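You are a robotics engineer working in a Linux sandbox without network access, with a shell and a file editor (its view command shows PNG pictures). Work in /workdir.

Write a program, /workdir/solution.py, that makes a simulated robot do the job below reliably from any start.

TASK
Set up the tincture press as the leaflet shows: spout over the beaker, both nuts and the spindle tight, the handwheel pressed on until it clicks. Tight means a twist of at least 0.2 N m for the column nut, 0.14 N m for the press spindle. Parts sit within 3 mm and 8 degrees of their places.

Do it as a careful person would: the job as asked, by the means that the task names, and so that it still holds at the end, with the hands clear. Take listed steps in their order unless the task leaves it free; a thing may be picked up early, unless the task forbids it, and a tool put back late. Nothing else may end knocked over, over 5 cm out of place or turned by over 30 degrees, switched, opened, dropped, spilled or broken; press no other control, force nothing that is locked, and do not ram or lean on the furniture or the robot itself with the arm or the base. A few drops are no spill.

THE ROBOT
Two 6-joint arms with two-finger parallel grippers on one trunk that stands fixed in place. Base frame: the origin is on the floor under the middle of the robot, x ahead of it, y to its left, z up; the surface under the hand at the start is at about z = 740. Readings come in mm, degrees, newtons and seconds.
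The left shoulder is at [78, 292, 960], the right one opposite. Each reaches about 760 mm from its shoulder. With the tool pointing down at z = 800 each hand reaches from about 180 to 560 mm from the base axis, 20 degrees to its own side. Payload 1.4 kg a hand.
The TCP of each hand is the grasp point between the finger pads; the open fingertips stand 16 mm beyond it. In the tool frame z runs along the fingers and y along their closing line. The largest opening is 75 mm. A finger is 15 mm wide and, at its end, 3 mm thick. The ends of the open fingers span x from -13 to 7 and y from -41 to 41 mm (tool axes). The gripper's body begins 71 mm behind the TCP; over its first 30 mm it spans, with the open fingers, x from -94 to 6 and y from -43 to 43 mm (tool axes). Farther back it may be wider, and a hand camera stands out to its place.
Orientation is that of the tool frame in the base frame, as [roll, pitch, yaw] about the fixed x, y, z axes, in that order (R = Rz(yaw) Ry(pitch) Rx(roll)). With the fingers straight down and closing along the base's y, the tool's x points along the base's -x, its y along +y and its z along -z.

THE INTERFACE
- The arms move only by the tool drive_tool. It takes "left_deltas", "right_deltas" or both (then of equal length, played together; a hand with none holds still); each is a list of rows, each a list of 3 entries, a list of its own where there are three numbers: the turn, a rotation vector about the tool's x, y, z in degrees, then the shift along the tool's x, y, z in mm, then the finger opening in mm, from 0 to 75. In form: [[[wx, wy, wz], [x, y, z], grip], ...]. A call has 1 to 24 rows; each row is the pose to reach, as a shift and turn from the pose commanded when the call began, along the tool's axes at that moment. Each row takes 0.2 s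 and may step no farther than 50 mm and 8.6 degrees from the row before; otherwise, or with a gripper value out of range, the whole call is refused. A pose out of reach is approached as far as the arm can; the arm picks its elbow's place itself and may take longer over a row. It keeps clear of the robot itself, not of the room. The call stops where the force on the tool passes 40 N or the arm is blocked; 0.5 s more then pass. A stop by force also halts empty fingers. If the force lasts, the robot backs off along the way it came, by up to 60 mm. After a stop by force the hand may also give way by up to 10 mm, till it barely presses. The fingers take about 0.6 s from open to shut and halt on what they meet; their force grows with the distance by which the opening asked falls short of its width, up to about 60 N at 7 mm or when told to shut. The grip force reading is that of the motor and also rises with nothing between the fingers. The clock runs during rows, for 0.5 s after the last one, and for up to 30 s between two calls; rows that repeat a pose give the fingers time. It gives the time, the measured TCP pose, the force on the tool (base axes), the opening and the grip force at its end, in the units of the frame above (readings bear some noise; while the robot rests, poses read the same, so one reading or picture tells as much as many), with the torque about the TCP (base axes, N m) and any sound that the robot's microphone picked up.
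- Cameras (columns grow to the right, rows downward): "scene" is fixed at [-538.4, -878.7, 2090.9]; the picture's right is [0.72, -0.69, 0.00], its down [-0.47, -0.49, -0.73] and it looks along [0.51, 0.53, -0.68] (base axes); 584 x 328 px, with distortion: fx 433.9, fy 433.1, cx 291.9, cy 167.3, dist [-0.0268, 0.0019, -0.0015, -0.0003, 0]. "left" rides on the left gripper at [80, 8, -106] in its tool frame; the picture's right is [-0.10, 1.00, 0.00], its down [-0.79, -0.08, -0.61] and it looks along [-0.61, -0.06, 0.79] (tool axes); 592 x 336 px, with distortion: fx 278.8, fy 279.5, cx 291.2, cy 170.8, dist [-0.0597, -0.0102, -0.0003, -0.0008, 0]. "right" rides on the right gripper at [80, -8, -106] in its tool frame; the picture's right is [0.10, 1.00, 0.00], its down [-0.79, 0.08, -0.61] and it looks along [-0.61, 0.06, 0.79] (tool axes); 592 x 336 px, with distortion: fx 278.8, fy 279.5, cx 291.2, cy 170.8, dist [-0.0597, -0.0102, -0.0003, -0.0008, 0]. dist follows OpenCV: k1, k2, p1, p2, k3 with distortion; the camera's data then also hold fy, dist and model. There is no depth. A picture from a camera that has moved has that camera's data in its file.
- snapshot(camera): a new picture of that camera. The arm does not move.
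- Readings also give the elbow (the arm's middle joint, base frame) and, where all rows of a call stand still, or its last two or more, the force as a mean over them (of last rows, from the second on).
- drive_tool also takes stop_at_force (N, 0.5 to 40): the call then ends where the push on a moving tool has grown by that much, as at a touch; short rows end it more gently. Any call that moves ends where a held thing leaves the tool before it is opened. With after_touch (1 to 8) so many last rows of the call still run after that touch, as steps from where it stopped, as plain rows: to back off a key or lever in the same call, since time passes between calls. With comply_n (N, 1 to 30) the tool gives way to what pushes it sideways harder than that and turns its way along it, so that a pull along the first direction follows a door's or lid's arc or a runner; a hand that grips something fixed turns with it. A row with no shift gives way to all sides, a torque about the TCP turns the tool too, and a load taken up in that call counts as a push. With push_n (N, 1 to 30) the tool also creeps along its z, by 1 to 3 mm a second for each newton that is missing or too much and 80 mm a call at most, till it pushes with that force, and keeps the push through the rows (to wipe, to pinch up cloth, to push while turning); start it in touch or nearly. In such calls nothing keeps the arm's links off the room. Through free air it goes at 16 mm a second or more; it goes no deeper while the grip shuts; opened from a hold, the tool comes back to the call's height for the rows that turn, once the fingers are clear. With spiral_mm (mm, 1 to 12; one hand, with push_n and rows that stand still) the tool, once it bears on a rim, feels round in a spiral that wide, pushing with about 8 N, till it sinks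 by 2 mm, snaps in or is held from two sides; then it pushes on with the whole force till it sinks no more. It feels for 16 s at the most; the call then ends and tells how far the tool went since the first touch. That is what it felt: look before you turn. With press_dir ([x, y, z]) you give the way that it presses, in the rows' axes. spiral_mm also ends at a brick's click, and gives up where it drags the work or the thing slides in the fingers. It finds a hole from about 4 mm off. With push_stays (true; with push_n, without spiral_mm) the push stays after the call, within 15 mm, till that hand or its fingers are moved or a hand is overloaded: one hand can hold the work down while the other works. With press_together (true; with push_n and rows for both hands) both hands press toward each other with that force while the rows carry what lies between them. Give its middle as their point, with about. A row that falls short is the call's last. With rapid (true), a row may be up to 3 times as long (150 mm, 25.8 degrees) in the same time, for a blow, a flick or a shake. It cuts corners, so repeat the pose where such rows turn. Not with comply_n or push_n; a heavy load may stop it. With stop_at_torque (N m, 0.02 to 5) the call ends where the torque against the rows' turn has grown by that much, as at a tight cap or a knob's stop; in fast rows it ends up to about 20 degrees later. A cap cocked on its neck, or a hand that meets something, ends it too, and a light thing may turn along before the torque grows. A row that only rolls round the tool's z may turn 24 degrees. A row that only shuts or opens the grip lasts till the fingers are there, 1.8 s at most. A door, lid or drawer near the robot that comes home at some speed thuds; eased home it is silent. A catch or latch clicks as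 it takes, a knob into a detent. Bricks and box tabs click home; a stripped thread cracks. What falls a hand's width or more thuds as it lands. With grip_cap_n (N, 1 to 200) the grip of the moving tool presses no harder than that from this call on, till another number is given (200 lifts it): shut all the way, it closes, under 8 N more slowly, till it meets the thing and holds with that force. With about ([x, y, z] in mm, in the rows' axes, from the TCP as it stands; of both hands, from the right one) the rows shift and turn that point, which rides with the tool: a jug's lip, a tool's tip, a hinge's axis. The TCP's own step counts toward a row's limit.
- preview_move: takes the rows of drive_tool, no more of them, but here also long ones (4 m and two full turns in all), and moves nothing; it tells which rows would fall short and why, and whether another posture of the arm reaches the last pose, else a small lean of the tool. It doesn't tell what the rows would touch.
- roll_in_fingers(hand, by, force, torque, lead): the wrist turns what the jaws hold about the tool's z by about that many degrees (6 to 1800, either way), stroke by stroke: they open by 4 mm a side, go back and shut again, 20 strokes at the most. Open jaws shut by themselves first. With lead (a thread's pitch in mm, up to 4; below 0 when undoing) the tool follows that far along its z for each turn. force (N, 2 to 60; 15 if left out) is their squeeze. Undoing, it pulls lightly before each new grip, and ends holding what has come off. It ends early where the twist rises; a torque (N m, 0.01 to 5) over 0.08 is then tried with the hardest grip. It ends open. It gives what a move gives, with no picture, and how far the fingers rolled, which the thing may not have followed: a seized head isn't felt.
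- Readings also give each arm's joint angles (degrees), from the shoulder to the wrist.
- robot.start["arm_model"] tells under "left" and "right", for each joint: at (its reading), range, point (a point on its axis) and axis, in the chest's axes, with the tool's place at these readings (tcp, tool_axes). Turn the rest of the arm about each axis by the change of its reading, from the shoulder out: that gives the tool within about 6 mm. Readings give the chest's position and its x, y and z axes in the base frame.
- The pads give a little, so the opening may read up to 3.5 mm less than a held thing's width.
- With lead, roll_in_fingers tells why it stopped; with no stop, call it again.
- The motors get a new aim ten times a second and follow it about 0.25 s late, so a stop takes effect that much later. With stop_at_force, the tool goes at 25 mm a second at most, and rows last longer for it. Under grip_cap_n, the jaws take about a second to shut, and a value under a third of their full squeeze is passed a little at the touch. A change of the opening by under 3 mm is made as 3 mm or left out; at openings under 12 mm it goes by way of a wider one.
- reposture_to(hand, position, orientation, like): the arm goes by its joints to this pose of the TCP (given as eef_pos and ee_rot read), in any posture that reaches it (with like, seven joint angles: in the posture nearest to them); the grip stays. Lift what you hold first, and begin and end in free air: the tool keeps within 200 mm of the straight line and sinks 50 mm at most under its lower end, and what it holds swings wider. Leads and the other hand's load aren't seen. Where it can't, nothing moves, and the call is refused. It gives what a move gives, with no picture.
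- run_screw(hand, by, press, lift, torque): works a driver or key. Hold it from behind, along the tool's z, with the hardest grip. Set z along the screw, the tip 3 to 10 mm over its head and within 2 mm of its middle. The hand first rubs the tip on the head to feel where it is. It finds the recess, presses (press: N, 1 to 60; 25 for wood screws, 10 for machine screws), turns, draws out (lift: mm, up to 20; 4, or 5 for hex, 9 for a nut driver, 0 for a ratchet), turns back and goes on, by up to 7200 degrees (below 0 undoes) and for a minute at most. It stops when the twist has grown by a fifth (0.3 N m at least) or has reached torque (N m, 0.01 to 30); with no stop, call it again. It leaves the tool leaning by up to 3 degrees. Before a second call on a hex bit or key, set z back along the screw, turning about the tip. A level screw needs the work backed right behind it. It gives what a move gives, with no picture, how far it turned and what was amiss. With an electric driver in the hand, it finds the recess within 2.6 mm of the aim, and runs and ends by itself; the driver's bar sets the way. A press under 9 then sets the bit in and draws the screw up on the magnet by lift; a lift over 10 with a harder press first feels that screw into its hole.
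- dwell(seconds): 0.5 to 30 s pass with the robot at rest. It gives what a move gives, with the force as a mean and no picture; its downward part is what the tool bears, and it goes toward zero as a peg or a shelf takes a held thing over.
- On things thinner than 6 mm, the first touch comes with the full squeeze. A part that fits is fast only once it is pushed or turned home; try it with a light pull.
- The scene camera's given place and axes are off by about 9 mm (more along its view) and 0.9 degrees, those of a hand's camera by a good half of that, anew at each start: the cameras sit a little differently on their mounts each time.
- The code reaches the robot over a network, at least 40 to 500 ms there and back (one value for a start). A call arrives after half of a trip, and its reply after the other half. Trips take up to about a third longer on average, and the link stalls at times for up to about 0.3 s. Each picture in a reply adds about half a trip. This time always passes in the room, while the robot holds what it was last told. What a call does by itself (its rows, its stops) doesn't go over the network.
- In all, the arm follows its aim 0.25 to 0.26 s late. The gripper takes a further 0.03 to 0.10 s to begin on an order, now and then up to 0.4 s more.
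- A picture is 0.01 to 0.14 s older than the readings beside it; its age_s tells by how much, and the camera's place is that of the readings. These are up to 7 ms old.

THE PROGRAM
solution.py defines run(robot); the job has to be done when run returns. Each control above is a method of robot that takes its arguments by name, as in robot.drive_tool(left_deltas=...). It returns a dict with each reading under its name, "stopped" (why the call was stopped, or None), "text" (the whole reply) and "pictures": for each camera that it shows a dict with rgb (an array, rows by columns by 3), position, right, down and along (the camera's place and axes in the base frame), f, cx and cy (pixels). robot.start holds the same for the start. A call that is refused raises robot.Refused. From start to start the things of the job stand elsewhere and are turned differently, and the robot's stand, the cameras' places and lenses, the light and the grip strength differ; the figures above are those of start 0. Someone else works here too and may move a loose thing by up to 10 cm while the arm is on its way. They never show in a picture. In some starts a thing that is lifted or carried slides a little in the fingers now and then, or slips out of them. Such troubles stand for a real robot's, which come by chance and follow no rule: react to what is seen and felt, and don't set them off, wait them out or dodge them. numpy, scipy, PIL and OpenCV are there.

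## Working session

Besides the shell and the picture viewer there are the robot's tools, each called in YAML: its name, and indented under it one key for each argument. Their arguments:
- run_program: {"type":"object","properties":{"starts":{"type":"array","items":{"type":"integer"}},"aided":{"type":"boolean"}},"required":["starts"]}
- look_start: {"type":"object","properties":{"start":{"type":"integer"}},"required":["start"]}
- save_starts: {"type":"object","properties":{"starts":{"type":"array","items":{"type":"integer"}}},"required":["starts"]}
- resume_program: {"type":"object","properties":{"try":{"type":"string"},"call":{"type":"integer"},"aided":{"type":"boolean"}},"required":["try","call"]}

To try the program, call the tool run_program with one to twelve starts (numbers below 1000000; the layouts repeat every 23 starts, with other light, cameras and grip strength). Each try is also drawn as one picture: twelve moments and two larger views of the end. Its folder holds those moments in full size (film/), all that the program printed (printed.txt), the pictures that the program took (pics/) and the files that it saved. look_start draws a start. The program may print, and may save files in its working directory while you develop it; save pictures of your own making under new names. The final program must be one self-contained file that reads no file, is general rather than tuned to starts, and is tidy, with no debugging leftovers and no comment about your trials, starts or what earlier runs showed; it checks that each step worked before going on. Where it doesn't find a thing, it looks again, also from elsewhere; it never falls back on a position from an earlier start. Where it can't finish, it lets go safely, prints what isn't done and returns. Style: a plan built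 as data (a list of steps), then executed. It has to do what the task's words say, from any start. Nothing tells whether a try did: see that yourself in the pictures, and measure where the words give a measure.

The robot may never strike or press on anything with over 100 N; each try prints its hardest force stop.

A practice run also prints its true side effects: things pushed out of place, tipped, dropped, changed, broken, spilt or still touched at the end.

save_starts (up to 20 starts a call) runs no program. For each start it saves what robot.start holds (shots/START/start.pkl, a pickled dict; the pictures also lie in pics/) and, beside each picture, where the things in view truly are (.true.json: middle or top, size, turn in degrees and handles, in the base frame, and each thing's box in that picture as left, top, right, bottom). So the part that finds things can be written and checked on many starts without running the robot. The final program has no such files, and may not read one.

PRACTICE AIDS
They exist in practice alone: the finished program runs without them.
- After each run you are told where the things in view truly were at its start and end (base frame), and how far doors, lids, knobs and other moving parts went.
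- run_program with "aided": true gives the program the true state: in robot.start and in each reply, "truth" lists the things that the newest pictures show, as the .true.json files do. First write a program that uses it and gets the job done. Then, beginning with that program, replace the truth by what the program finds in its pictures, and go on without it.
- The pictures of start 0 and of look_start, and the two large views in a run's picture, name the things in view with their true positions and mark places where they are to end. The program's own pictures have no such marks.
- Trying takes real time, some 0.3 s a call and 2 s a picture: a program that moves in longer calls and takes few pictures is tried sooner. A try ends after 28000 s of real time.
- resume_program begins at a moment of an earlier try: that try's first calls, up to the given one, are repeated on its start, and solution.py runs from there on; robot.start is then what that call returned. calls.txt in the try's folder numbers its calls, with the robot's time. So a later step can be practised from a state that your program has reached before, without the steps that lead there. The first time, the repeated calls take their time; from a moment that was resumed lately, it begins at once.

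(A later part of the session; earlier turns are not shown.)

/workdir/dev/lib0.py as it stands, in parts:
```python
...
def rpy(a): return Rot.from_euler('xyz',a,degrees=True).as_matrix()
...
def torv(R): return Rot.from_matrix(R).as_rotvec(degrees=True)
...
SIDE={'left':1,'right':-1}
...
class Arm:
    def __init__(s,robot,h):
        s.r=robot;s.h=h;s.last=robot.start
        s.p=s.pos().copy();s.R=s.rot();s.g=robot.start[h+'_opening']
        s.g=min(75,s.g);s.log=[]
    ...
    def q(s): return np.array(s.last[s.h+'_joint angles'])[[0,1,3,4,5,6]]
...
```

View /workdir/tmp/a.png

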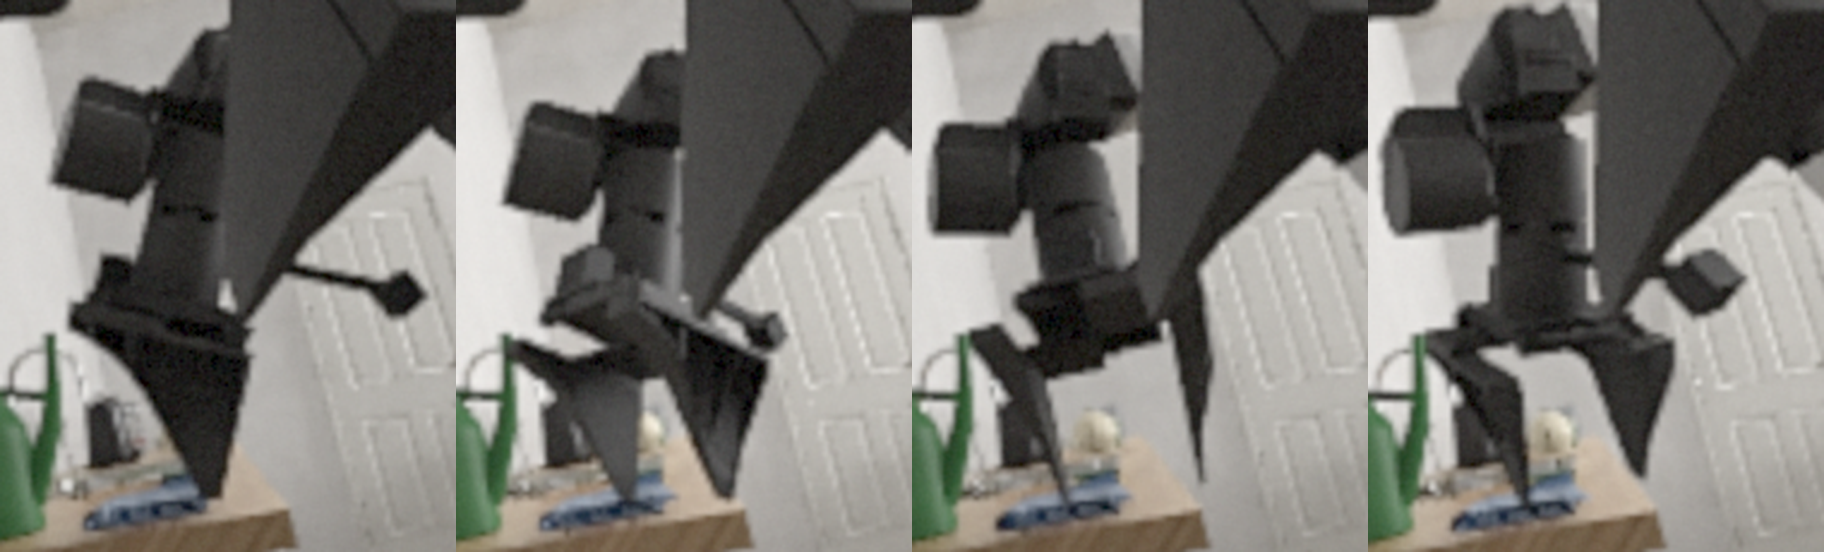

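View /workdir/tmp/b.png

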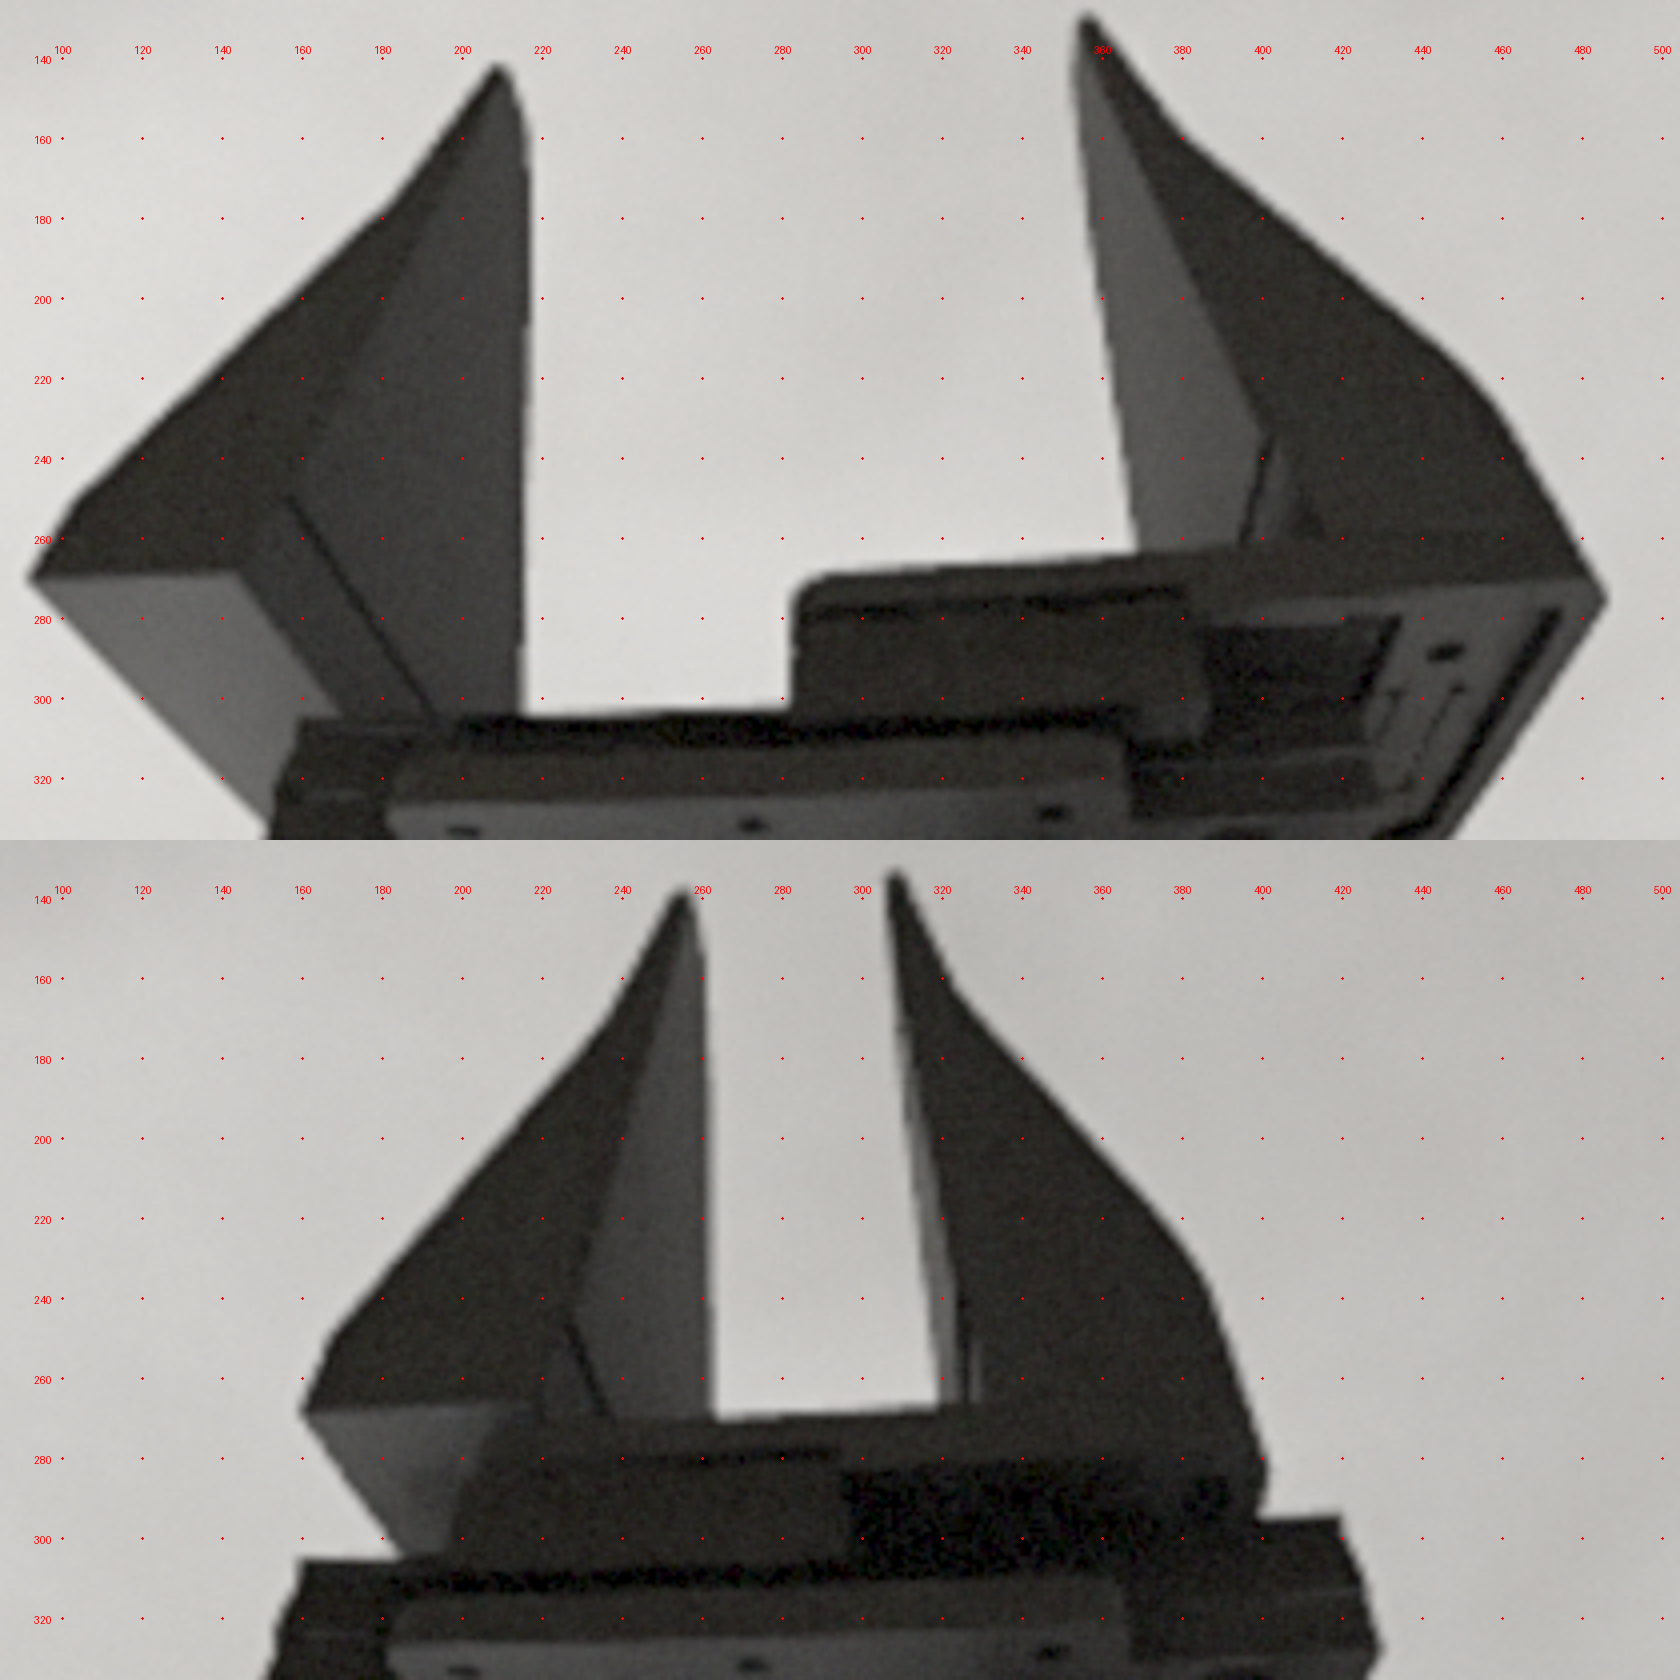

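```bash
cd /workdir; cat > tmp/t.py <<'E'
import sys;sys.path.insert(0,'dev')
from lib0 import *
import cv2
L=pickle.load(open('runs/008_start1/log.pkl','rb'))
p=L[0]['pic'];K=np.array([[p['f'],0,p['cx']],[0,p['fy'],p['cy']],[0,0,1]])
for l in L[:8]:
    r=l['read'];h=l['hand'];R=rpy(r[h+'_ee_rot']);p=l['pic']
    np.set_printoptions(precision=4)
    print(R.T@(p['position']-r[h+'_eef_pos']),R.T@p['right'],R.T@p['along'])
for s in range(6):
    d=pickle.load(open(f'shots/{s}/start.pkl','rb'))
    for h in SIDE:
        R=rpy(d[h+'_ee_rot']);p=d['pictures'][h];print(s,h,R.T@(p['position']-d[h+'_eef_pos']),R.T@p['right'],R.T@p['along'])
al=np.array([-.609,-.061,.791]);al/=np.linalg.norm(al);rt=np.array([-.0995,.995,0]);dn=np.cross(al,rt);Rc=np.c_[rt,dn,al]
def ray(u): 
    x=cv2.undistortPoints(np.array([[u]],float),K,p['dist'])[0,0];return Rc@[x[0],x[1],1]
C=np.array([80,8,-106.])
np.set_printoptions(precision=1)
for n,s,a,b in (('tip',-1,(209,141),(255,137)),('far',-1,(216.5,160),(261,156)),('knee',-1,(183,175),(237,169)),('elbow',-1,(104,250),(167,250)),('baseo',-1,(91.5,270),(159,268)),('basei',-1,(144,268),(218,265)),('pad',-1,(156,249),(226,245)),
  ('tip',1,(356,128.5),(308,132.5)),('knee',1,(378,158),(323,162)),('elbow',1,(452,218),(384,230)),('baseo',1,(486,275),(402,283)),('pad',1,(402,234),(325,241))):
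    A=np.c_[ray(a),-ray(b)];t=np.linalg.lstsq(A,[0,s*24.95,0],rcond=None)[0]
    P=C+ray(a)*t[0];print(n,s,P-[0,s*37.45,0],np.linalg.norm(A@t-[0,s*24.95,0]).round(2))
E
python3 tmp/t.py
```

```text
[  78.928     6.8595 -105.3334] [-0.0972  0.9953 -0.0017] [-0.6095 -0.0583  0.7907]
[  79.0158    7.2151 -105.3185] [-0.0974  0.9952 -0.0001] [-0.6096 -0.0597  0.7905]
[  78.918     7.1323 -105.3464] [-0.0973  0.9953 -0.0014] [-0.609  -0.0586  0.791 ]
[  79.1011    7.0449 -105.2089] [-0.0975  0.9953 -0.0012] [-0.61   -0.0589  0.7902]
[  79.2621   -7.0819 -106.3475] [ 0.0976  0.9952 -0.0005] [-0.6095  0.0602  0.7905]
[  79.6673   -6.8983 -106.108 ] [ 0.0974  0.9952 -0.0013] [-0.6094  0.0607  0.7906]
[  79.6664   -6.9196 -106.1073] [ 0.0974  0.9952 -0.0016] [-0.6093  0.0609  0.7906]
[  79.648    -6.9398 -106.0082] [ 0.0974  0.9952 -0.002 ] [-0.6093  0.0612  0.7906]
0 left [  79.8023    6.2907 -106.7685] [-0.0968  0.9953 -0.0014] [-0.6097 -0.0582  0.7905]
0 right [  78.7313   -7.9    -106.0462] [ 0.0981  0.9952 -0.0006] [-0.6103  0.0607  0.7898]
1 left [  78.2601    7.0975 -106.6898] [-0.0966  0.9954  0.    ] [-0.6098 -0.0592  0.7903]
1 right [  79.4041   -7.0402 -106.0952] [ 0.098   0.9952 -0.0006] [-0.6099  0.0606  0.7902]
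2 left [  80.1424    6.7842 -106.5391] [-0.0975  0.9953 -0.    ] [-0.6088 -0.0596  0.7911]
2 right [  78.8316   -7.8879 -106.4742] [ 0.0965  0.9954 -0.0007] [-0.6086  0.0595  0.7913]
3 left [  78.4121    6.7944 -106.4256] [-0.0948  0.9956 -0.0006] [-0.6097 -0.0577  0.7906]
3 right [  79.2877   -7.1426 -106.0927] [ 0.099   0.9951 -0.0007] [-0.6102  0.0613  0.7898]
4 left [  79.3036    6.8898 -105.9677] [-0.0964  0.9953  0.0003] [-0.6091 -0.0593  0.7909]
4 right [  79.4136   -7.0075 -106.3372] [0.099  0.9951 0.0009] [-0.6096  0.0601  0.7904]
5 left [  79.1414    8.8394 -106.5516] [-0.0964  0.9953  0.0003] [-0.6097 -0.0592  0.7905]
5 right [  80.5121   -7.7604 -106.1973] [ 0.0985  0.9951 -0.0004] [-0.6099  0.0607  0.7901]
tip -1 [ 6.7 -6.  20.8] 0.08
far -1 [-4.7 -4.5 19.1] 0.14
knee -1 [  7.7 -10.7  -8.8] 0.72
elbow -1 [  3.8 -31.4 -45.6] 0.92
baseo -1 [  4.9 -30.5 -54.9] 0.06
basei -1 [  6.1 -10.  -55.5] 0.0
pad -1 [  5.9  -8.9 -47.8] 0.14
tip 1 [ 6.3 -3.1 21.1] 0.03
knee 1 [ 4.2  2.5 -3.2] 0.18
elbow 1 [  2.   20.5 -39.6] 2.29
baseo 1 [  3.2  20.1 -63.2] 0.12
pad 1 [  6.4  -0.9 -48.3] 0.45
```

```bash
cd /workdir; cat > dev/vis0.py <<'E'
from lib0 import *
import cv2
def pose(R=None,p=None):
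    T=np.eye(4)
    if R is not None:T[:3,:3]=R
    if p is not None:T[:3,3]=p
    return T
def inv(T): return pose(T[:3,:3].T,-T[:3,:3].T@T[:3,3])
def app(T,P): return P@T[:3,:3].T+T[:3,3]
def rvf(v): return cv2.Rodrigues(np.radians(np.asarray(v,float)))[0]
def exp6(x): return pose(rvf(x[3:6]),x[:3])
def log6(T): return np.r_[T[:3,3],torv(T[:3,:3])]
def mount(h):
    s=SIDE[h];al=np.array([-.6095,-.0597*s,.7905]);rt=np.array([-.0975*s,.9952,0]);al/=np.linalg.norm(al);rt-=al*(al@rt);rt/=np.linalg.norm(rt)
    return pose(np.c_[rt,np.cross(al,rt),al],[79.5,7.4*s,-106.2])
class View:
    def __init__(s,pic):
        s.rgb=pic['rgb'];s.im=cv2.GaussianBlur(pic['rgb'].astype(np.float32),(0,0),0.6)
        s.f=np.array([pic['f'],pic['fy']]);s.c=np.array([pic['cx'],pic['cy']]);s.d=pic['dist']
        s.T=pose(np.c_[pic['right'],pic['down'],pic['along']],pic['position']);s.H,s.W=s.im.shape[:2]
        s.mask=np.zeros((s.H,s.W),np.uint8)
    def proj(s,P):
        z=np.maximum(P[...,2],1);x=P[...,0]/z;y=P[...,1]/z;r=np.minimum(x*x+y*y,2.4);k1,k2,p1,p2,k3=s.d
        g=1+r*(k1+r*(k2+r*k3))
        return np.stack([x*g+2*p1*x*y+p2*(r+2*x*x),y*g+p1*(r+2*y*y)+2*p2*x*y],-1)*s.f+s.c
    def free(s,uv,m=3):
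        ok=(uv[...,0]>m)&(uv[...,0]<s.W-1-m)&(uv[...,1]>m)&(uv[...,1]<s.H-1-m)
        i=np.clip(uv[...,1].round().astype(int),0,s.H-1);j=np.clip(uv[...,0].round().astype(int),0,s.W-1)
        return ok&(s.mask[i,j]==0)
    def sample(s,uv):
        sh=uv.shape[:-1];m=uv.reshape(sh[0],-1,2).astype(np.float32)
        return cv2.remap(s.im,m,None,cv2.INTER_LINEAR,borderMode=cv2.BORDER_REPLICATE).reshape(*sh,3)
    def measure(s,uv,n,ridge,rng):
        t=np.arange(-rng-2,rng+2.01,.5);tg=n[:,::-1]*[1,-1]
        pr=s.sample(uv[:,None,None]+t[None,:,None,None]*n[:,None,None]+np.array([-1.5,0,1.5])[None,None,:,None]*tg[:,None,None]).mean(2)
        st=np.linalg.norm(pr[:,5:-3]-pr[:,3:-5],axis=2)
        rd=np.linalg.norm(pr[:,4:-4]-(pr[:,8:]+pr[:,:-8])/2,axis=2)*.6
        g=np.where(ridge[:,None],rd,st);t=t[4:-4]
        lvl=pr.mean((1,2))
        pk=np.zeros_like(g,bool);pk[:,1:-1]=(g[:,1:-1]>=g[:,:-2])&(g[:,1:-1]>g[:,2:])
        sc=np.sqrt(g)*pk*np.exp(-.5*(t/(rng*.7))**2);k=np.clip(sc.argmax(1),1,len(t)-2);i=np.arange(len(k))
        a,b,c=g[i,k-1],g[i,k],g[i,k+1]
        d=t[k]+.25*(a-c)/np.minimum(a-2*b+c,-1e-6)*pk[i,k]
        w=np.clip((b/(3+.05*lvl)-.7)/1.5,0,1)*pk[i,k]
        return d,w
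def circ(r,z,c=(0,0),n=None):
    n=n or int(max(12,r*2.2));a=(np.arange(n)+.5)*2*np.pi/n
    return np.c_[c[0]+r*np.cos(a),c[1]+r*np.sin(a),np.full(n,z)],np.c_[-np.sin(a),np.cos(a),np.zeros(n)]
def seg(a,b,n):
    a=np.array(a,float);b=np.array(b,float);t=(np.arange(n)+.5)/n
    return a+(b-a)*t[:,None],np.tile((b-a)/np.linalg.norm(b-a),(n,1))
def sides(r,z0,z1,c,eye,n):
    d=eye[:2]-c;L=np.linalg.norm(d);a=np.arctan2(d[1],d[0]);b=np.arccos(min(1,r/L))
    return [seg([c[0]+r*np.cos(a+k*b),c[1]+r*np.sin(a+k*b),z0],[c[0]+r*np.cos(a+k*b),c[1]+r*np.sin(a+k*b),z1],n) for k in(1,-1)]
def outline(shape,eye):
    E=[]
    for e in shape:
        k=e[0]
        if k in('cyl','tube'):
            _,r,z0,z1,c,use,n=e;c=np.array(c,float)
            if 't' in use:E.append((*circ(r,z1,c,n),0))
            if 'b' in use:E.append((*circ(r,z0,c,n),0))
            if 's' in use:E+=[(*x,0) for x in sides(r,z0,z1,c,eye,max(2,n//4))]
        elif k in('ring','wire'):E.append((*circ(e[1],e[2],e[3],e[4]),k=='wire'))
        elif k=='line':E.append((*seg(*e[1:]),0))
        elif k=='box':
            lo,hi,ns,use=e[1:]
            for ax in range(3):
                u,v=[i for i in range(3) if i!=ax]
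                for a in(lo,hi):
                    for b in(lo,hi):
                        if ax<2 and b is lo and 'b' not in use:continue
                        p=np.array(lo,float);p[u]=a[u];p[v]=b[v];q=p.copy();q[ax]=hi[ax];E.append((*seg(p,q,ns[ax]),0))
    return np.vstack([e[0] for e in E]),np.vstack([e[1] for e in E]),np.concatenate([np.full(len(e[0]),bool(e[2])) for e in E]),np.concatenate([np.full(len(e[0]),i) for i,e in enumerate(E)])
def hidden(shape,eye,P,eps=.3):
    D=eye-P;D[np.abs(D)<1e-6]=1e-6;h=np.zeros(len(P),bool);t0=1/np.linalg.norm(D,axis=1)
    for e in shape:
        if e[0] in('cyl','tube'):
            _,r,z0,z1,c=e[:5];o=P[:,:2]-c;a=(D[:,:2]**2).sum(1);b=(o*D[:,:2]).sum(1);q=b*b-a*((o*o).sum(1)-(r-eps)**2)
            sq=np.sqrt(np.maximum(q,0));u,v=(-b-sq)/a,(-b+sq)/a;za,zb=(z0+eps-P[:,2])/D[:,2],(z1-eps-P[:,2])/D[:,2]
            lo=np.maximum(np.minimum(za,zb),t0);hi=np.minimum(np.maximum(za,zb),1)
            h|=(q>0)&((np.maximum(u,lo)<np.minimum(v,hi)) if e[0]=='cyl' else (((u>lo)&(u<hi))|((v>lo)&(v<hi))))
        elif e[0]=='box':
            a=(np.array(e[1])+eps-P)/D;b=(np.array(e[2])-eps-P)/D
            h|=np.maximum(np.minimum(a,b).max(1),t0)<np.minimum(np.maximum(a,b).min(1),1)
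    return h
def draw(v,uv,d=None,w=None,n=None,S=3,im=None,gam=.65):
    if im is None: im=cv2.resize((255*(v.rgb/255.)**gam).astype(np.uint8),None,fx=S,fy=S,interpolation=cv2.INTER_CUBIC)
    for i,p in enumerate(uv):
        col=(0,255,0) if w is None or w[i]>.3 else (255,0,0)
        cv2.circle(im,tuple(((p+.5)*S-.5).round().astype(int).tolist()),1,col,-1)
    return im
E
cat > dev/finger.py <<'E'
import sys;sys.path.insert(0,'dev')
from vis0 import *
from scipy.optimize import least_squares
from scipy.sparse import lil_matrix
from PIL import Image
# lines: (side, a, b); side 0 = fixed body
L0=[(-1,[-4.5,0,12],[-33,0,-45]),(-1,[6.5,-2.5,13],[6.5,-5.5,-10]),(-1,[6,-7.5,-16],[5,-24,-49]),(-1,[4,-26,-62],[-10,-26,-62]),
    (1,[-4.5,0,12],[-25,0,-30]),(1,[6.5,2.5,13],[5,6.5,-7]),(1,[5,8,-12],[2,23,-42]),(1,[2,25,-46],[3,25,-64])]
V=[];cams=[]
L=pickle.load(open('runs/008_start1/log.pkl','rb'))
for l in L[:8]:
    h=l['hand'];g=l['read'][h+'_opening']
    if g>10: V.append((View(l['pic']),0 if h=='left' else 1,g))
cams=['left','right']
for s in list(range(2,25))+[0,46]:
    d=pickle.load(open(f'shots/{s}/start.pkl','rb'))
    for h in SIDE: V.append((View(d['pictures'][h]),len(cams),74.9));cams.append(h)
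NP=14
def pts(X,g):
    o=[seg(X[i,0]+[0,l[0]*g/2,0],X[i,1]+[0,l[0]*g/2,0],NP) for i,l in enumerate(L0)]
    return np.vstack([a for a,b in o]),np.vstack([b for a,b in o])
X0=np.array([[l[1],l[2]] for l in L0],float);X=X0.copy()
def camT(h,c): 
    T=mount(h).copy();T[:3,3]+=c[:3];T[:3,:3]=rvf(c[3:])@T[:3,:3];return inv(T)
C=np.zeros((len(cams),6))
def geo(v,T,P,D):
    uv=v.proj(app(T,P));t=v.proj(app(T,P+D*.1))-uv;t/=np.linalg.norm(t,axis=1)[:,None];return uv,t[:,::-1]*[1,-1]
def coarse(v,k,g):
    P,D=pts(X,g);uv,n=geo(v,camT(cams[k],C[k]),P,D)
    G=np.stack(np.meshgrid(*[np.arange(-12,12.1,1)]*3),-1).reshape(-1,3);T=camT(cams[k],np.zeros(6))
    U=v.proj(app(T,P[None,::2]-G[:,None]));gr=np.log(v.im.mean(2)+15)
    f=lambda u:cv2.remap(gr,u.astype(np.float32),None,cv2.INTER_LINEAR,borderMode=cv2.BORDER_REPLICATE)
    sg=np.repeat([-1,1,1,1,1,-1,-1,-1],NP//2)
    sc=np.clip((f(U+2*n[::2])-f(U-2*n[::2]))*sg,-.6,.6).mean(1);C[k,:3]=G[sc.argmax()];C[k,3:]=0;return sc.max(),sc.min()
for rep in range(3):
  o=[coarse(*x) for x in V if x[2]>70]
  if rep==0: print(np.array(o).round(2)[:4].tolist())
  for rng in (5,3,2,2):
    M=[]
    for v,k,g in V:
        uv,n=geo(v,camT(cams[k],C[k]),*pts(X,g));d,w=v.measure(uv,n,np.zeros(len(uv),bool),rng);M.append((uv+d[:,None]*n,n,w*v.free(uv)))
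    def res(x):
        X=x[:X0.size].reshape(X0.shape);C=x[X0.size:].reshape(-1,6);o=[];PP={}
        for (v,k,g),(u,n,w) in zip(V,M):
            if g not in PP:PP[g]=pts(X,g)[0]
            r=((v.proj(app(camT(cams[k],C[k]),PP[g]))-u)*n).sum(1);o.append(w*np.arcsinh(r/.4))
        sig=np.full(X0.shape,2.);sig[[0,4],:,1]=.02
        al=[(X[i,j]-X0[i,j])@(X0[i,1]-X0[i,0])/np.linalg.norm(X0[i,1]-X0[i,0])*5 for i in range(len(X)) for j in(0,1)]
        return np.concatenate(o+[((X-X0)/sig).ravel(),al,(C/[3,3,3,.3,.3,.3]).ravel()])
    x=np.r_[X.ravel(),C.ravel()];r=res(x);S=lil_matrix((len(r),len(x)));S[:,:X0.size]=1;m=NP*len(L0)
    for i,(v,k,g) in enumerate(V):S[i*m:(i+1)*m,X0.size+6*k:X0.size+6*k+6]=1
    for j in range(C.size):S[len(r)-C.size+j,X0.size+j]=1
    s=least_squares(res,x,jac_sparsity=S,max_nfev=8,x_scale='jac');X=s.x[:X0.size].reshape(X0.shape);C=s.x[X0.size:].reshape(-1,6);print(rng,s.cost)
np.set_printoptions(precision=2)
print(X.reshape(-1,6));print(C.mean(0),C.std(0));print(C[:8])
ims=[]
for i in (0,2,3,6,9,12):
    v,k,g=V[i];uv,n=geo(v,camT(cams[k],C[k]),*pts(X,g));ims.append(draw(v,uv,S=2)[200:,140:1040])
Image.fromarray(np.vstack([np.hstack(ims[i:i+2]) for i in(0,2,4)])).save('tmp/a.png')
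E
time python3 dev/finger.py
```

```text
[[0.09, -0.54], [0.16, -0.46], [0.07, -0.47], [0.1, -0.32]]
5 2993.074200636476
3 1820.4627929571784
2 1222.5003270563977
2 1210.2479334933105
5 2792.512496833299
3 1921.653619978274
2 1422.2057240994952
2 1374.7996075009503
5 3067.335661511145
3 2292.106191817357
2 1692.70477546516
2 1691.3337100789818
[[ -0.58   0.    10.04 -30.85  -0.   -46.07]
 [  7.39  -6.44  13.5   -4.64  -4.21 -10.1 ]
 [  5.59  -8.26 -15.61  13.56  -9.67 -56.32]
 [  4.   -27.92 -68.57 -10.   -28.58 -67.91]
 [ -1.2    0.    10.39 -18.14   0.   -33.34]
 [ -1.31   5.31  14.1    7.87   0.24  -8.43]
 [  7.87   2.37 -15.11   5.1   17.19 -45.22]
 [  4.49  21.99 -45.86   2.98  23.26 -64.  ]]
[-0.76 -1.76  0.9   0.03  0.01  0.03] [6.82 7.44 6.73 0.46 0.39 0.31]
[[ 10.51   7.59  -7.48  -0.43  -0.12  -0.23]
 [  4.25  -6.38  -1.81   0.8    0.4    0.14]
 [ -9.1    9.2   -0.77  -0.85  -0.01   0.21]
 [ -3.19  -7.68   3.55  -0.24   0.54   0.31]
 [  8.85   3.19 -15.    -0.34  -0.03  -0.15]
 [ -0.94  -3.3   -1.5   -0.05   0.59   0.3 ]
 [-10.38   7.21   8.73   0.2    0.01  -0.01]
 [ 11.96  -0.57   4.07   0.35   0.32  -0.22]]
real	0m42.564s
user	0m41.921s
sys	0m1.295s
```

View /workdir/tmp/a.png

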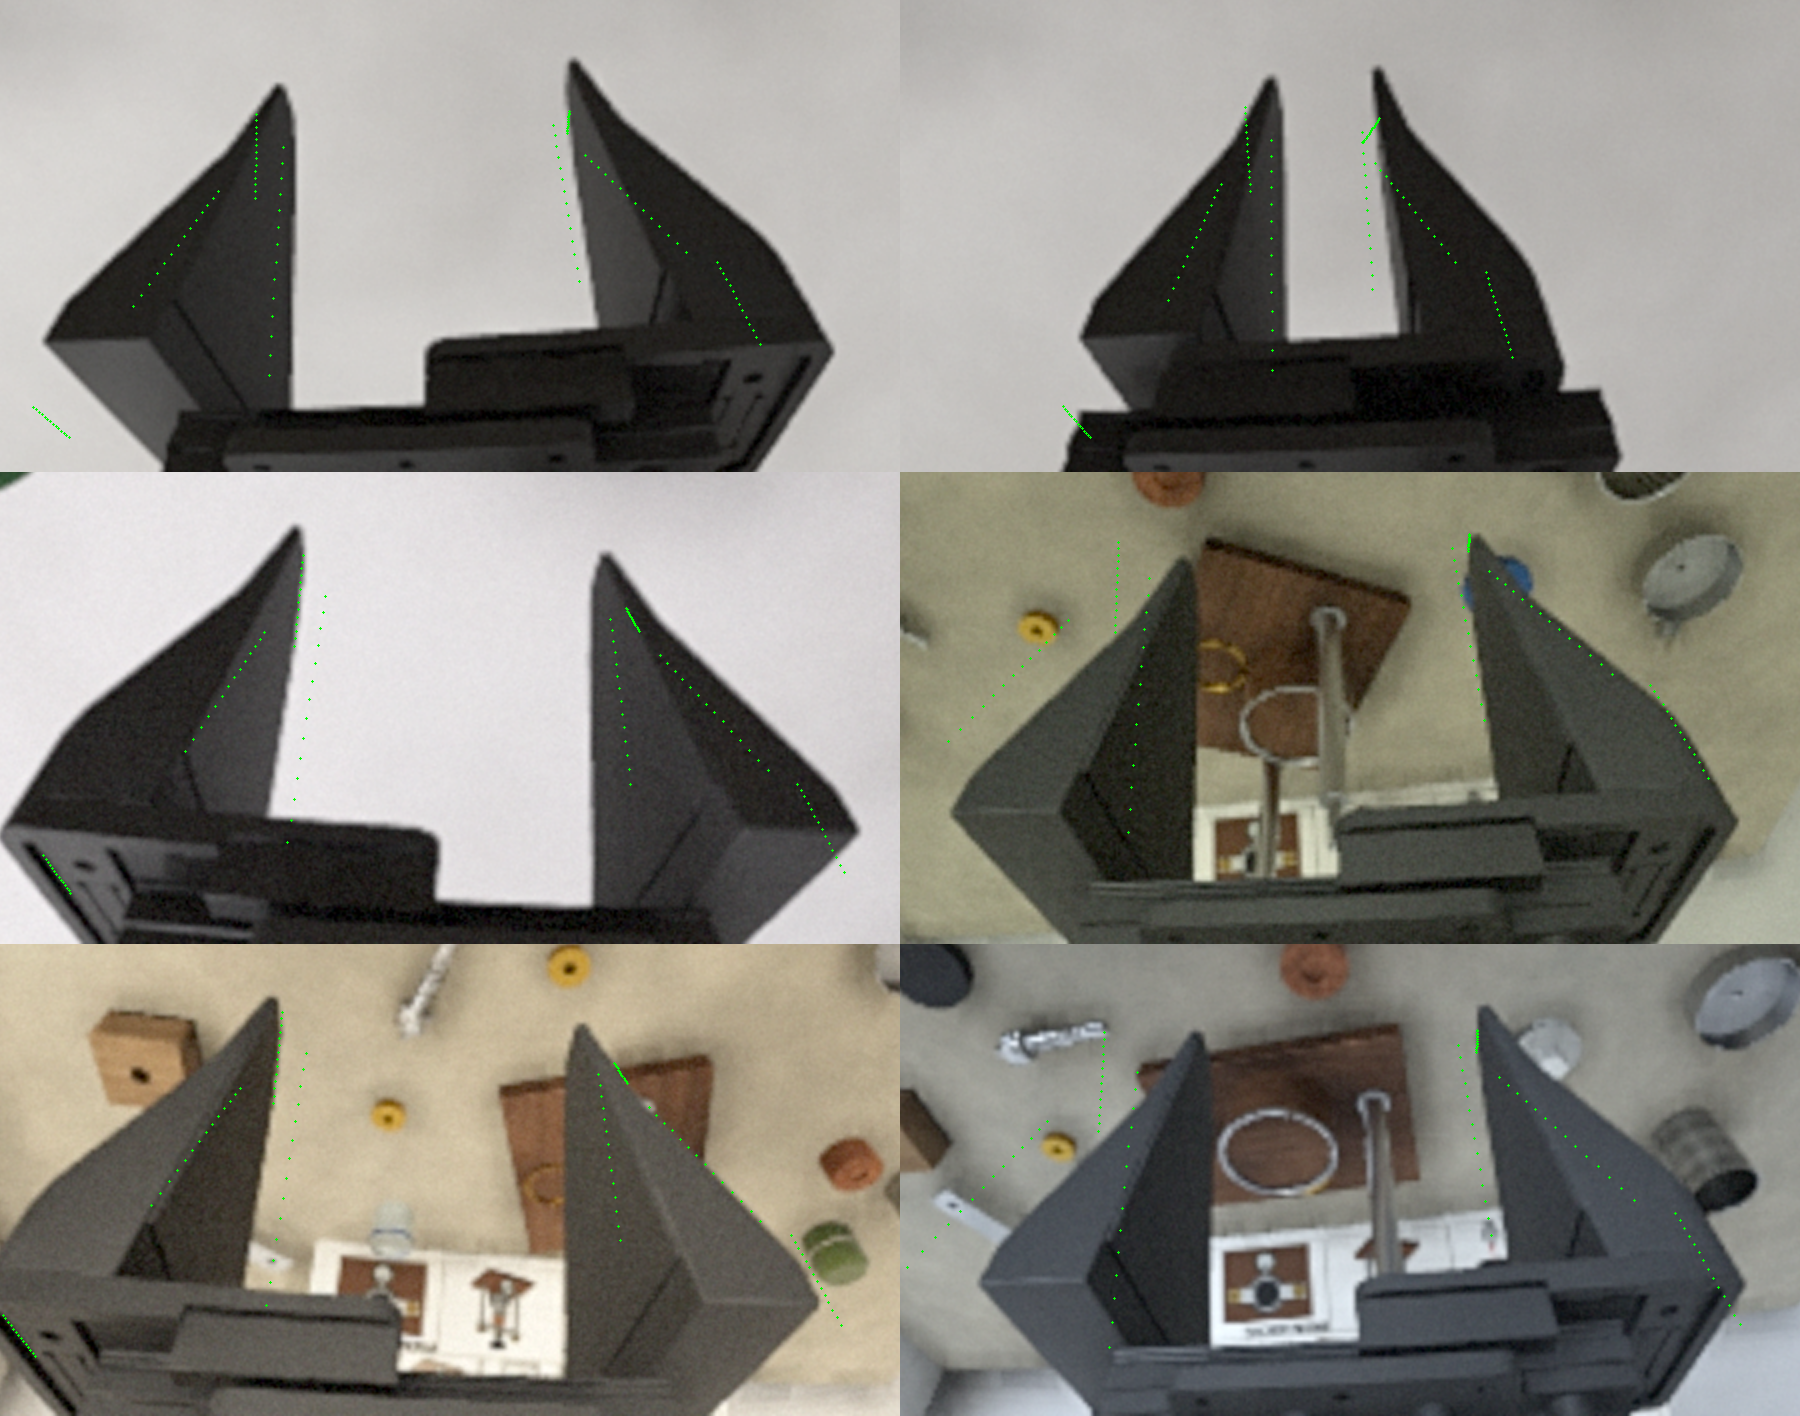

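```bash
cd /workdir; python3 - <<'E'
s=open('dev/finger.py').read()
s=s.replace("""    T=mount(h).copy();T[:3,3]+=c[:3];T[:3,:3]=rvf(c[3:])@T[:3,:3];return inv(T)""","""    T=mount(h).copy();T[:3,3]+=c[:3];T[:3,:3]=rvf(c[3:])@T[:3,:3];return inv(T)@np.diag([1,SIDE[h],1,1.])""")
s=s.replace("app(T,P[None,::2]-G[:,None])","app(T,P[None,::2]-G[:,None]*[1,SIDE[cams[k]],1])")
s=s.replace("sg=np.repeat([-1,1,1,1,1,-1,-1,-1],NP//2)","sg=-SIDE[cams[k]]*np.repeat([-1,1,1,1,1,-1,-1,-1],NP//2)")
s=s.replace("(-1,[4,-26,-62],[-10,-26,-62])","(-1,[3,-26,-61],[-10,-26,-61])")
open('dev/finger.py','w').write(s)
E
time python3 dev/finger.py
```

```text
[[0.54, -0.09], [0.53, -0.1], [0.45, -0.07], [0.38, -0.07]]
5 1995.3274471406037
3 1787.9609563455583
2 1636.2349174473145
2 1635.5484893088658
5 2092.9472444410867
3 1886.8257588582765
2 1670.6455877112794
2 1650.5084184175857
5 2069.8279457087497
3 1886.232725278626
2 1672.7464636322743
2 1656.77116294066
[[ -6.55  -0.01  13.03 -43.56  -0.01 -39.7 ]
 [  7.19  -2.86  13.05   6.91  -7.14  -9.79]
 [  7.45  -8.34 -15.63   7.17 -22.85 -49.64]
 [  3.   -24.4  -62.8  -10.   -24.55 -62.7 ]
 [ -8.14   0.    13.78 -33.88   0.02 -25.65]
 [  7.01   2.62  12.99   6.79   6.38  -7.16]
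 [  6.94   7.25 -12.57   6.38  20.74 -43.56]
 [  4.98  24.1  -45.84   4.71  24.76 -63.91]]
[ 0.23  0.37 -0.47 -0.21 -0.01 -0.08] [4.3  2.88 4.66 0.28 0.27 0.23]
[[ 1.52  5.49 -5.97  0.18 -0.03  0.16]
 [-2.76 -0.85  0.01  0.34 -0.09  0.27]
 [ 2.02  2.61 -6.82 -0.37  0.17 -0.52]
 [-4.07 -0.34  4.17 -0.3   0.08  0.2 ]
 [-7.96  2.6   5.44 -0.99  0.15  0.38]
 [-1.41  3.    0.11 -0.27 -0.54 -0.44]
 [-7.65 -2.55 -0.45  0.03 -0.21 -0.22]
 [-5.78  3.26  6.1  -0.57  0.03  0.17]]
real	0m46.208s
user	0m45.725s
sys	0m1.212s
```

View /workdir/tmp/a.png

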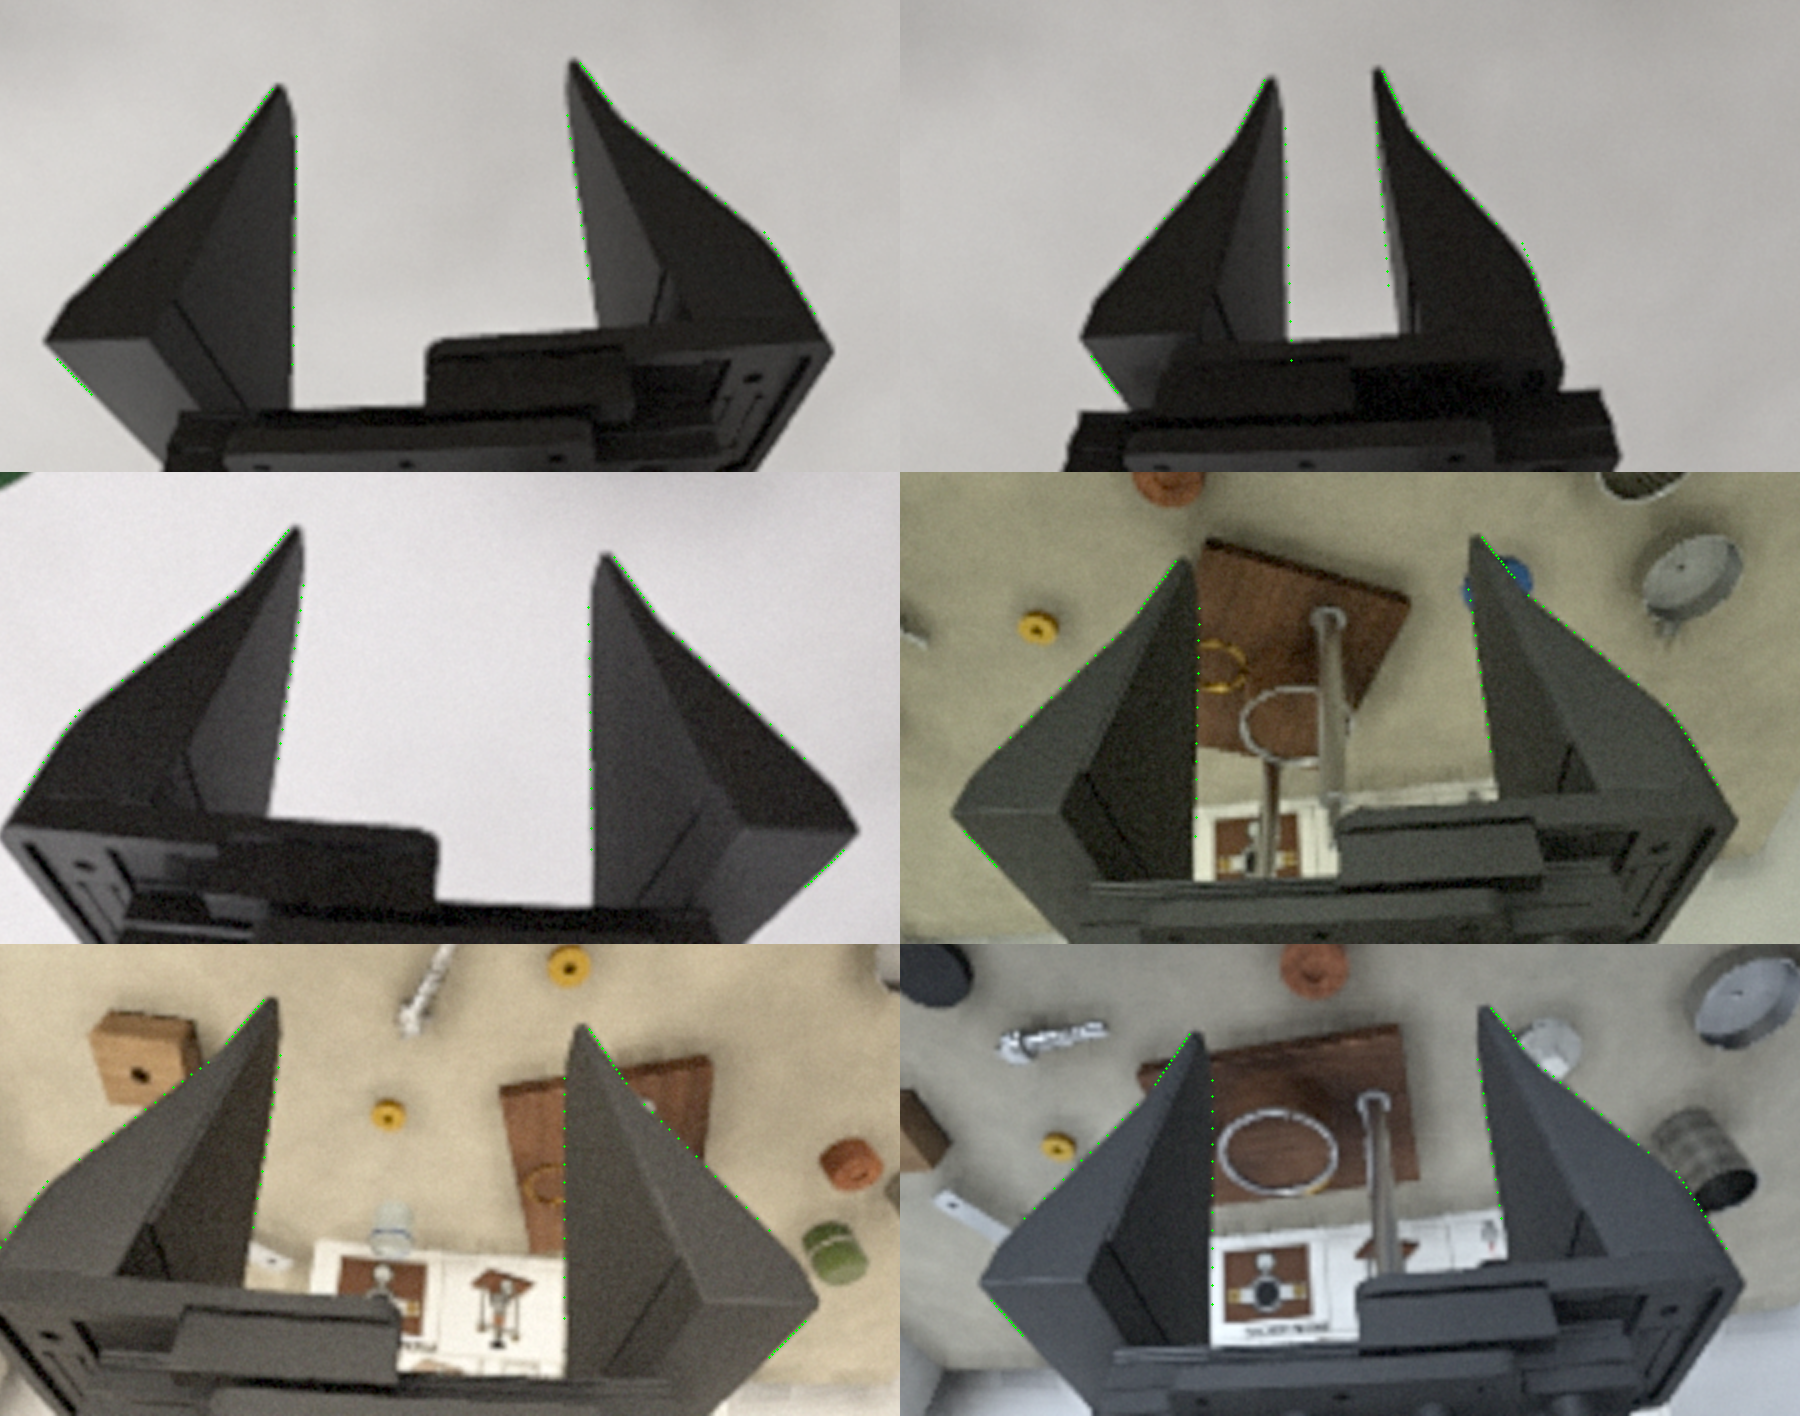

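```bash
cd /workdir; python3 - <<'E'
s=open('dev/finger.py').read()
a=s.index('L0=[');b=s.index('V=[];')
s=s[:a]+"""L0=[(-1,[-6.5,0,12],[-36,-2,-32]),(-1,[7.2,-2.9,13],[6.9,-7.1,-9.8]),(-1,[7.4,-8.3,-15.6],[7.2,-22.8,-49.6]),(-1,[3,-24.4,-62.8],[-10,-24.5,-62.7]),
    (1,[-7,0,12],[-30,2,-24]),(1,[7,2.6,13],[6.8,6.4,-7.2]),(1,[6.9,7.25,-12.6],[6.4,20,-42]),(1,[5,24.2,-50],[4.7,24.8,-63.9])]
"""+s[b:]
s=s.replace("sig[[0,4],:,1]=.02","sig[:]=3")
s=s.replace("for j in(0,1)]","for j in(0,1)]+[50*(X[0,0,1]+X[4,0,1])]")
s=s.replace("for rep in range(3):","for rep in range(1):").replace("(5,3,2,2)","(5,3,2,2,2,2)").replace("max_nfev=8","max_nfev=15")
s=s.replace("print(X.reshape(-1,6));","print(X.reshape(-1,6).round(2).tolist());rr=np.sinh(s.fun[:m*len(V)].reshape(len(V),-1,NP))*.4;print(np.median(np.abs(rr),(0,2)),np.median(rr,0).round(1));")
open('dev/finger.py','w').write(s)
E
time python3 dev/finger.py
```

```text
[[0.59, -0.08], [0.58, -0.1], [0.51, -0.07], [0.43, -0.06]]
5 1475.5866722174728
3 1416.9197386837743
2 1312.4304393369614
2 1318.2069880085937
2 1297.935994840476
2 1309.3872970137538
[[-8.36, -0.12, 13.25, -43.27, -1.68, -27.13], [7.11, -2.64, 12.95, 6.61, -7.1, -9.8], [7.1, -8.47, -15.53, 6.92, -22.85, -49.58], [3.0, -24.25, -62.44, -10.0, -24.28, -62.4], [-7.64, 0.12, 12.42, -36.09, 1.47, -20.13], [7.04, 3.04, 13.08, 6.91, 6.75, -7.13], [7.08, 7.59, -12.45, 6.64, 20.31, -41.87], [5.44, 24.47, -50.0, 4.77, 25.06, -63.89]]
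[0.29 0.1  0.11 0.11 0.3  0.09 0.1  0.11] [[ 0.1  0.1  0.1  0.1  0.   0.   0.1  0.1  0.1  0.2  0.2  0.1  0.1  0.1]
 [-0.   0.   0.  -0.  -0.   0.  -0.  -0.  -0.   0.   0.  -0.  -0.   0. ]
 [ 0.  -0.  -0.  -0.   0.  -0.  -0.  -0.  -0.  -0.  -0.  -0.  -0.  -0. ]
 [-0.   0.  -0.  -0.  -0.  -0.  -0.  -0.1 -0.  -0.  -0.  -0.  -0.  -0. ]
 [ 0.  -0.   0.1  0.1  0.1  0.   0.   0.   0.   0.   0.  -0.   0.   0. ]
 [-0.1 -0.  -0.  -0.  -0.  -0.  -0.  -0.  -0.  -0.   0.  -0.  -0.   0. ]
 [ 0.   0.   0.1  0.1  0.   0.1  0.1  0.   0.1  0.1  0.1  0.1  0.1  0.1]
 [-0.1 -0.  -0.1 -0.1 -0.1 -0.1 -0.1 -0.1 -0.  -0.1 -0.  -0.   0.  -0. ]]
[ 0.27  0.2  -0.26 -0.24 -0.   -0.14] [4.31 2.73 4.67 0.28 0.27 0.26]
[[ 1.59  5.58 -5.81  0.11 -0.03  0.06]
 [-2.7  -0.98  0.21  0.36 -0.08  0.39]
 [ 2.08  2.56 -6.57 -0.42  0.17 -0.7 ]
 [-4.03 -0.63  4.39 -0.29  0.07  0.25]
 [-7.95  2.42  5.62 -1.07  0.21  0.11]
 [-1.43  2.14  0.31 -0.38 -0.51 -0.59]
 [-7.54 -2.39 -0.14  0.03 -0.26 -0.33]
 [-5.73  2.84  6.36 -0.61  0.03  0.2 ]]
real	0m32.095s
user	0m31.885s
sys	0m0.556s
```

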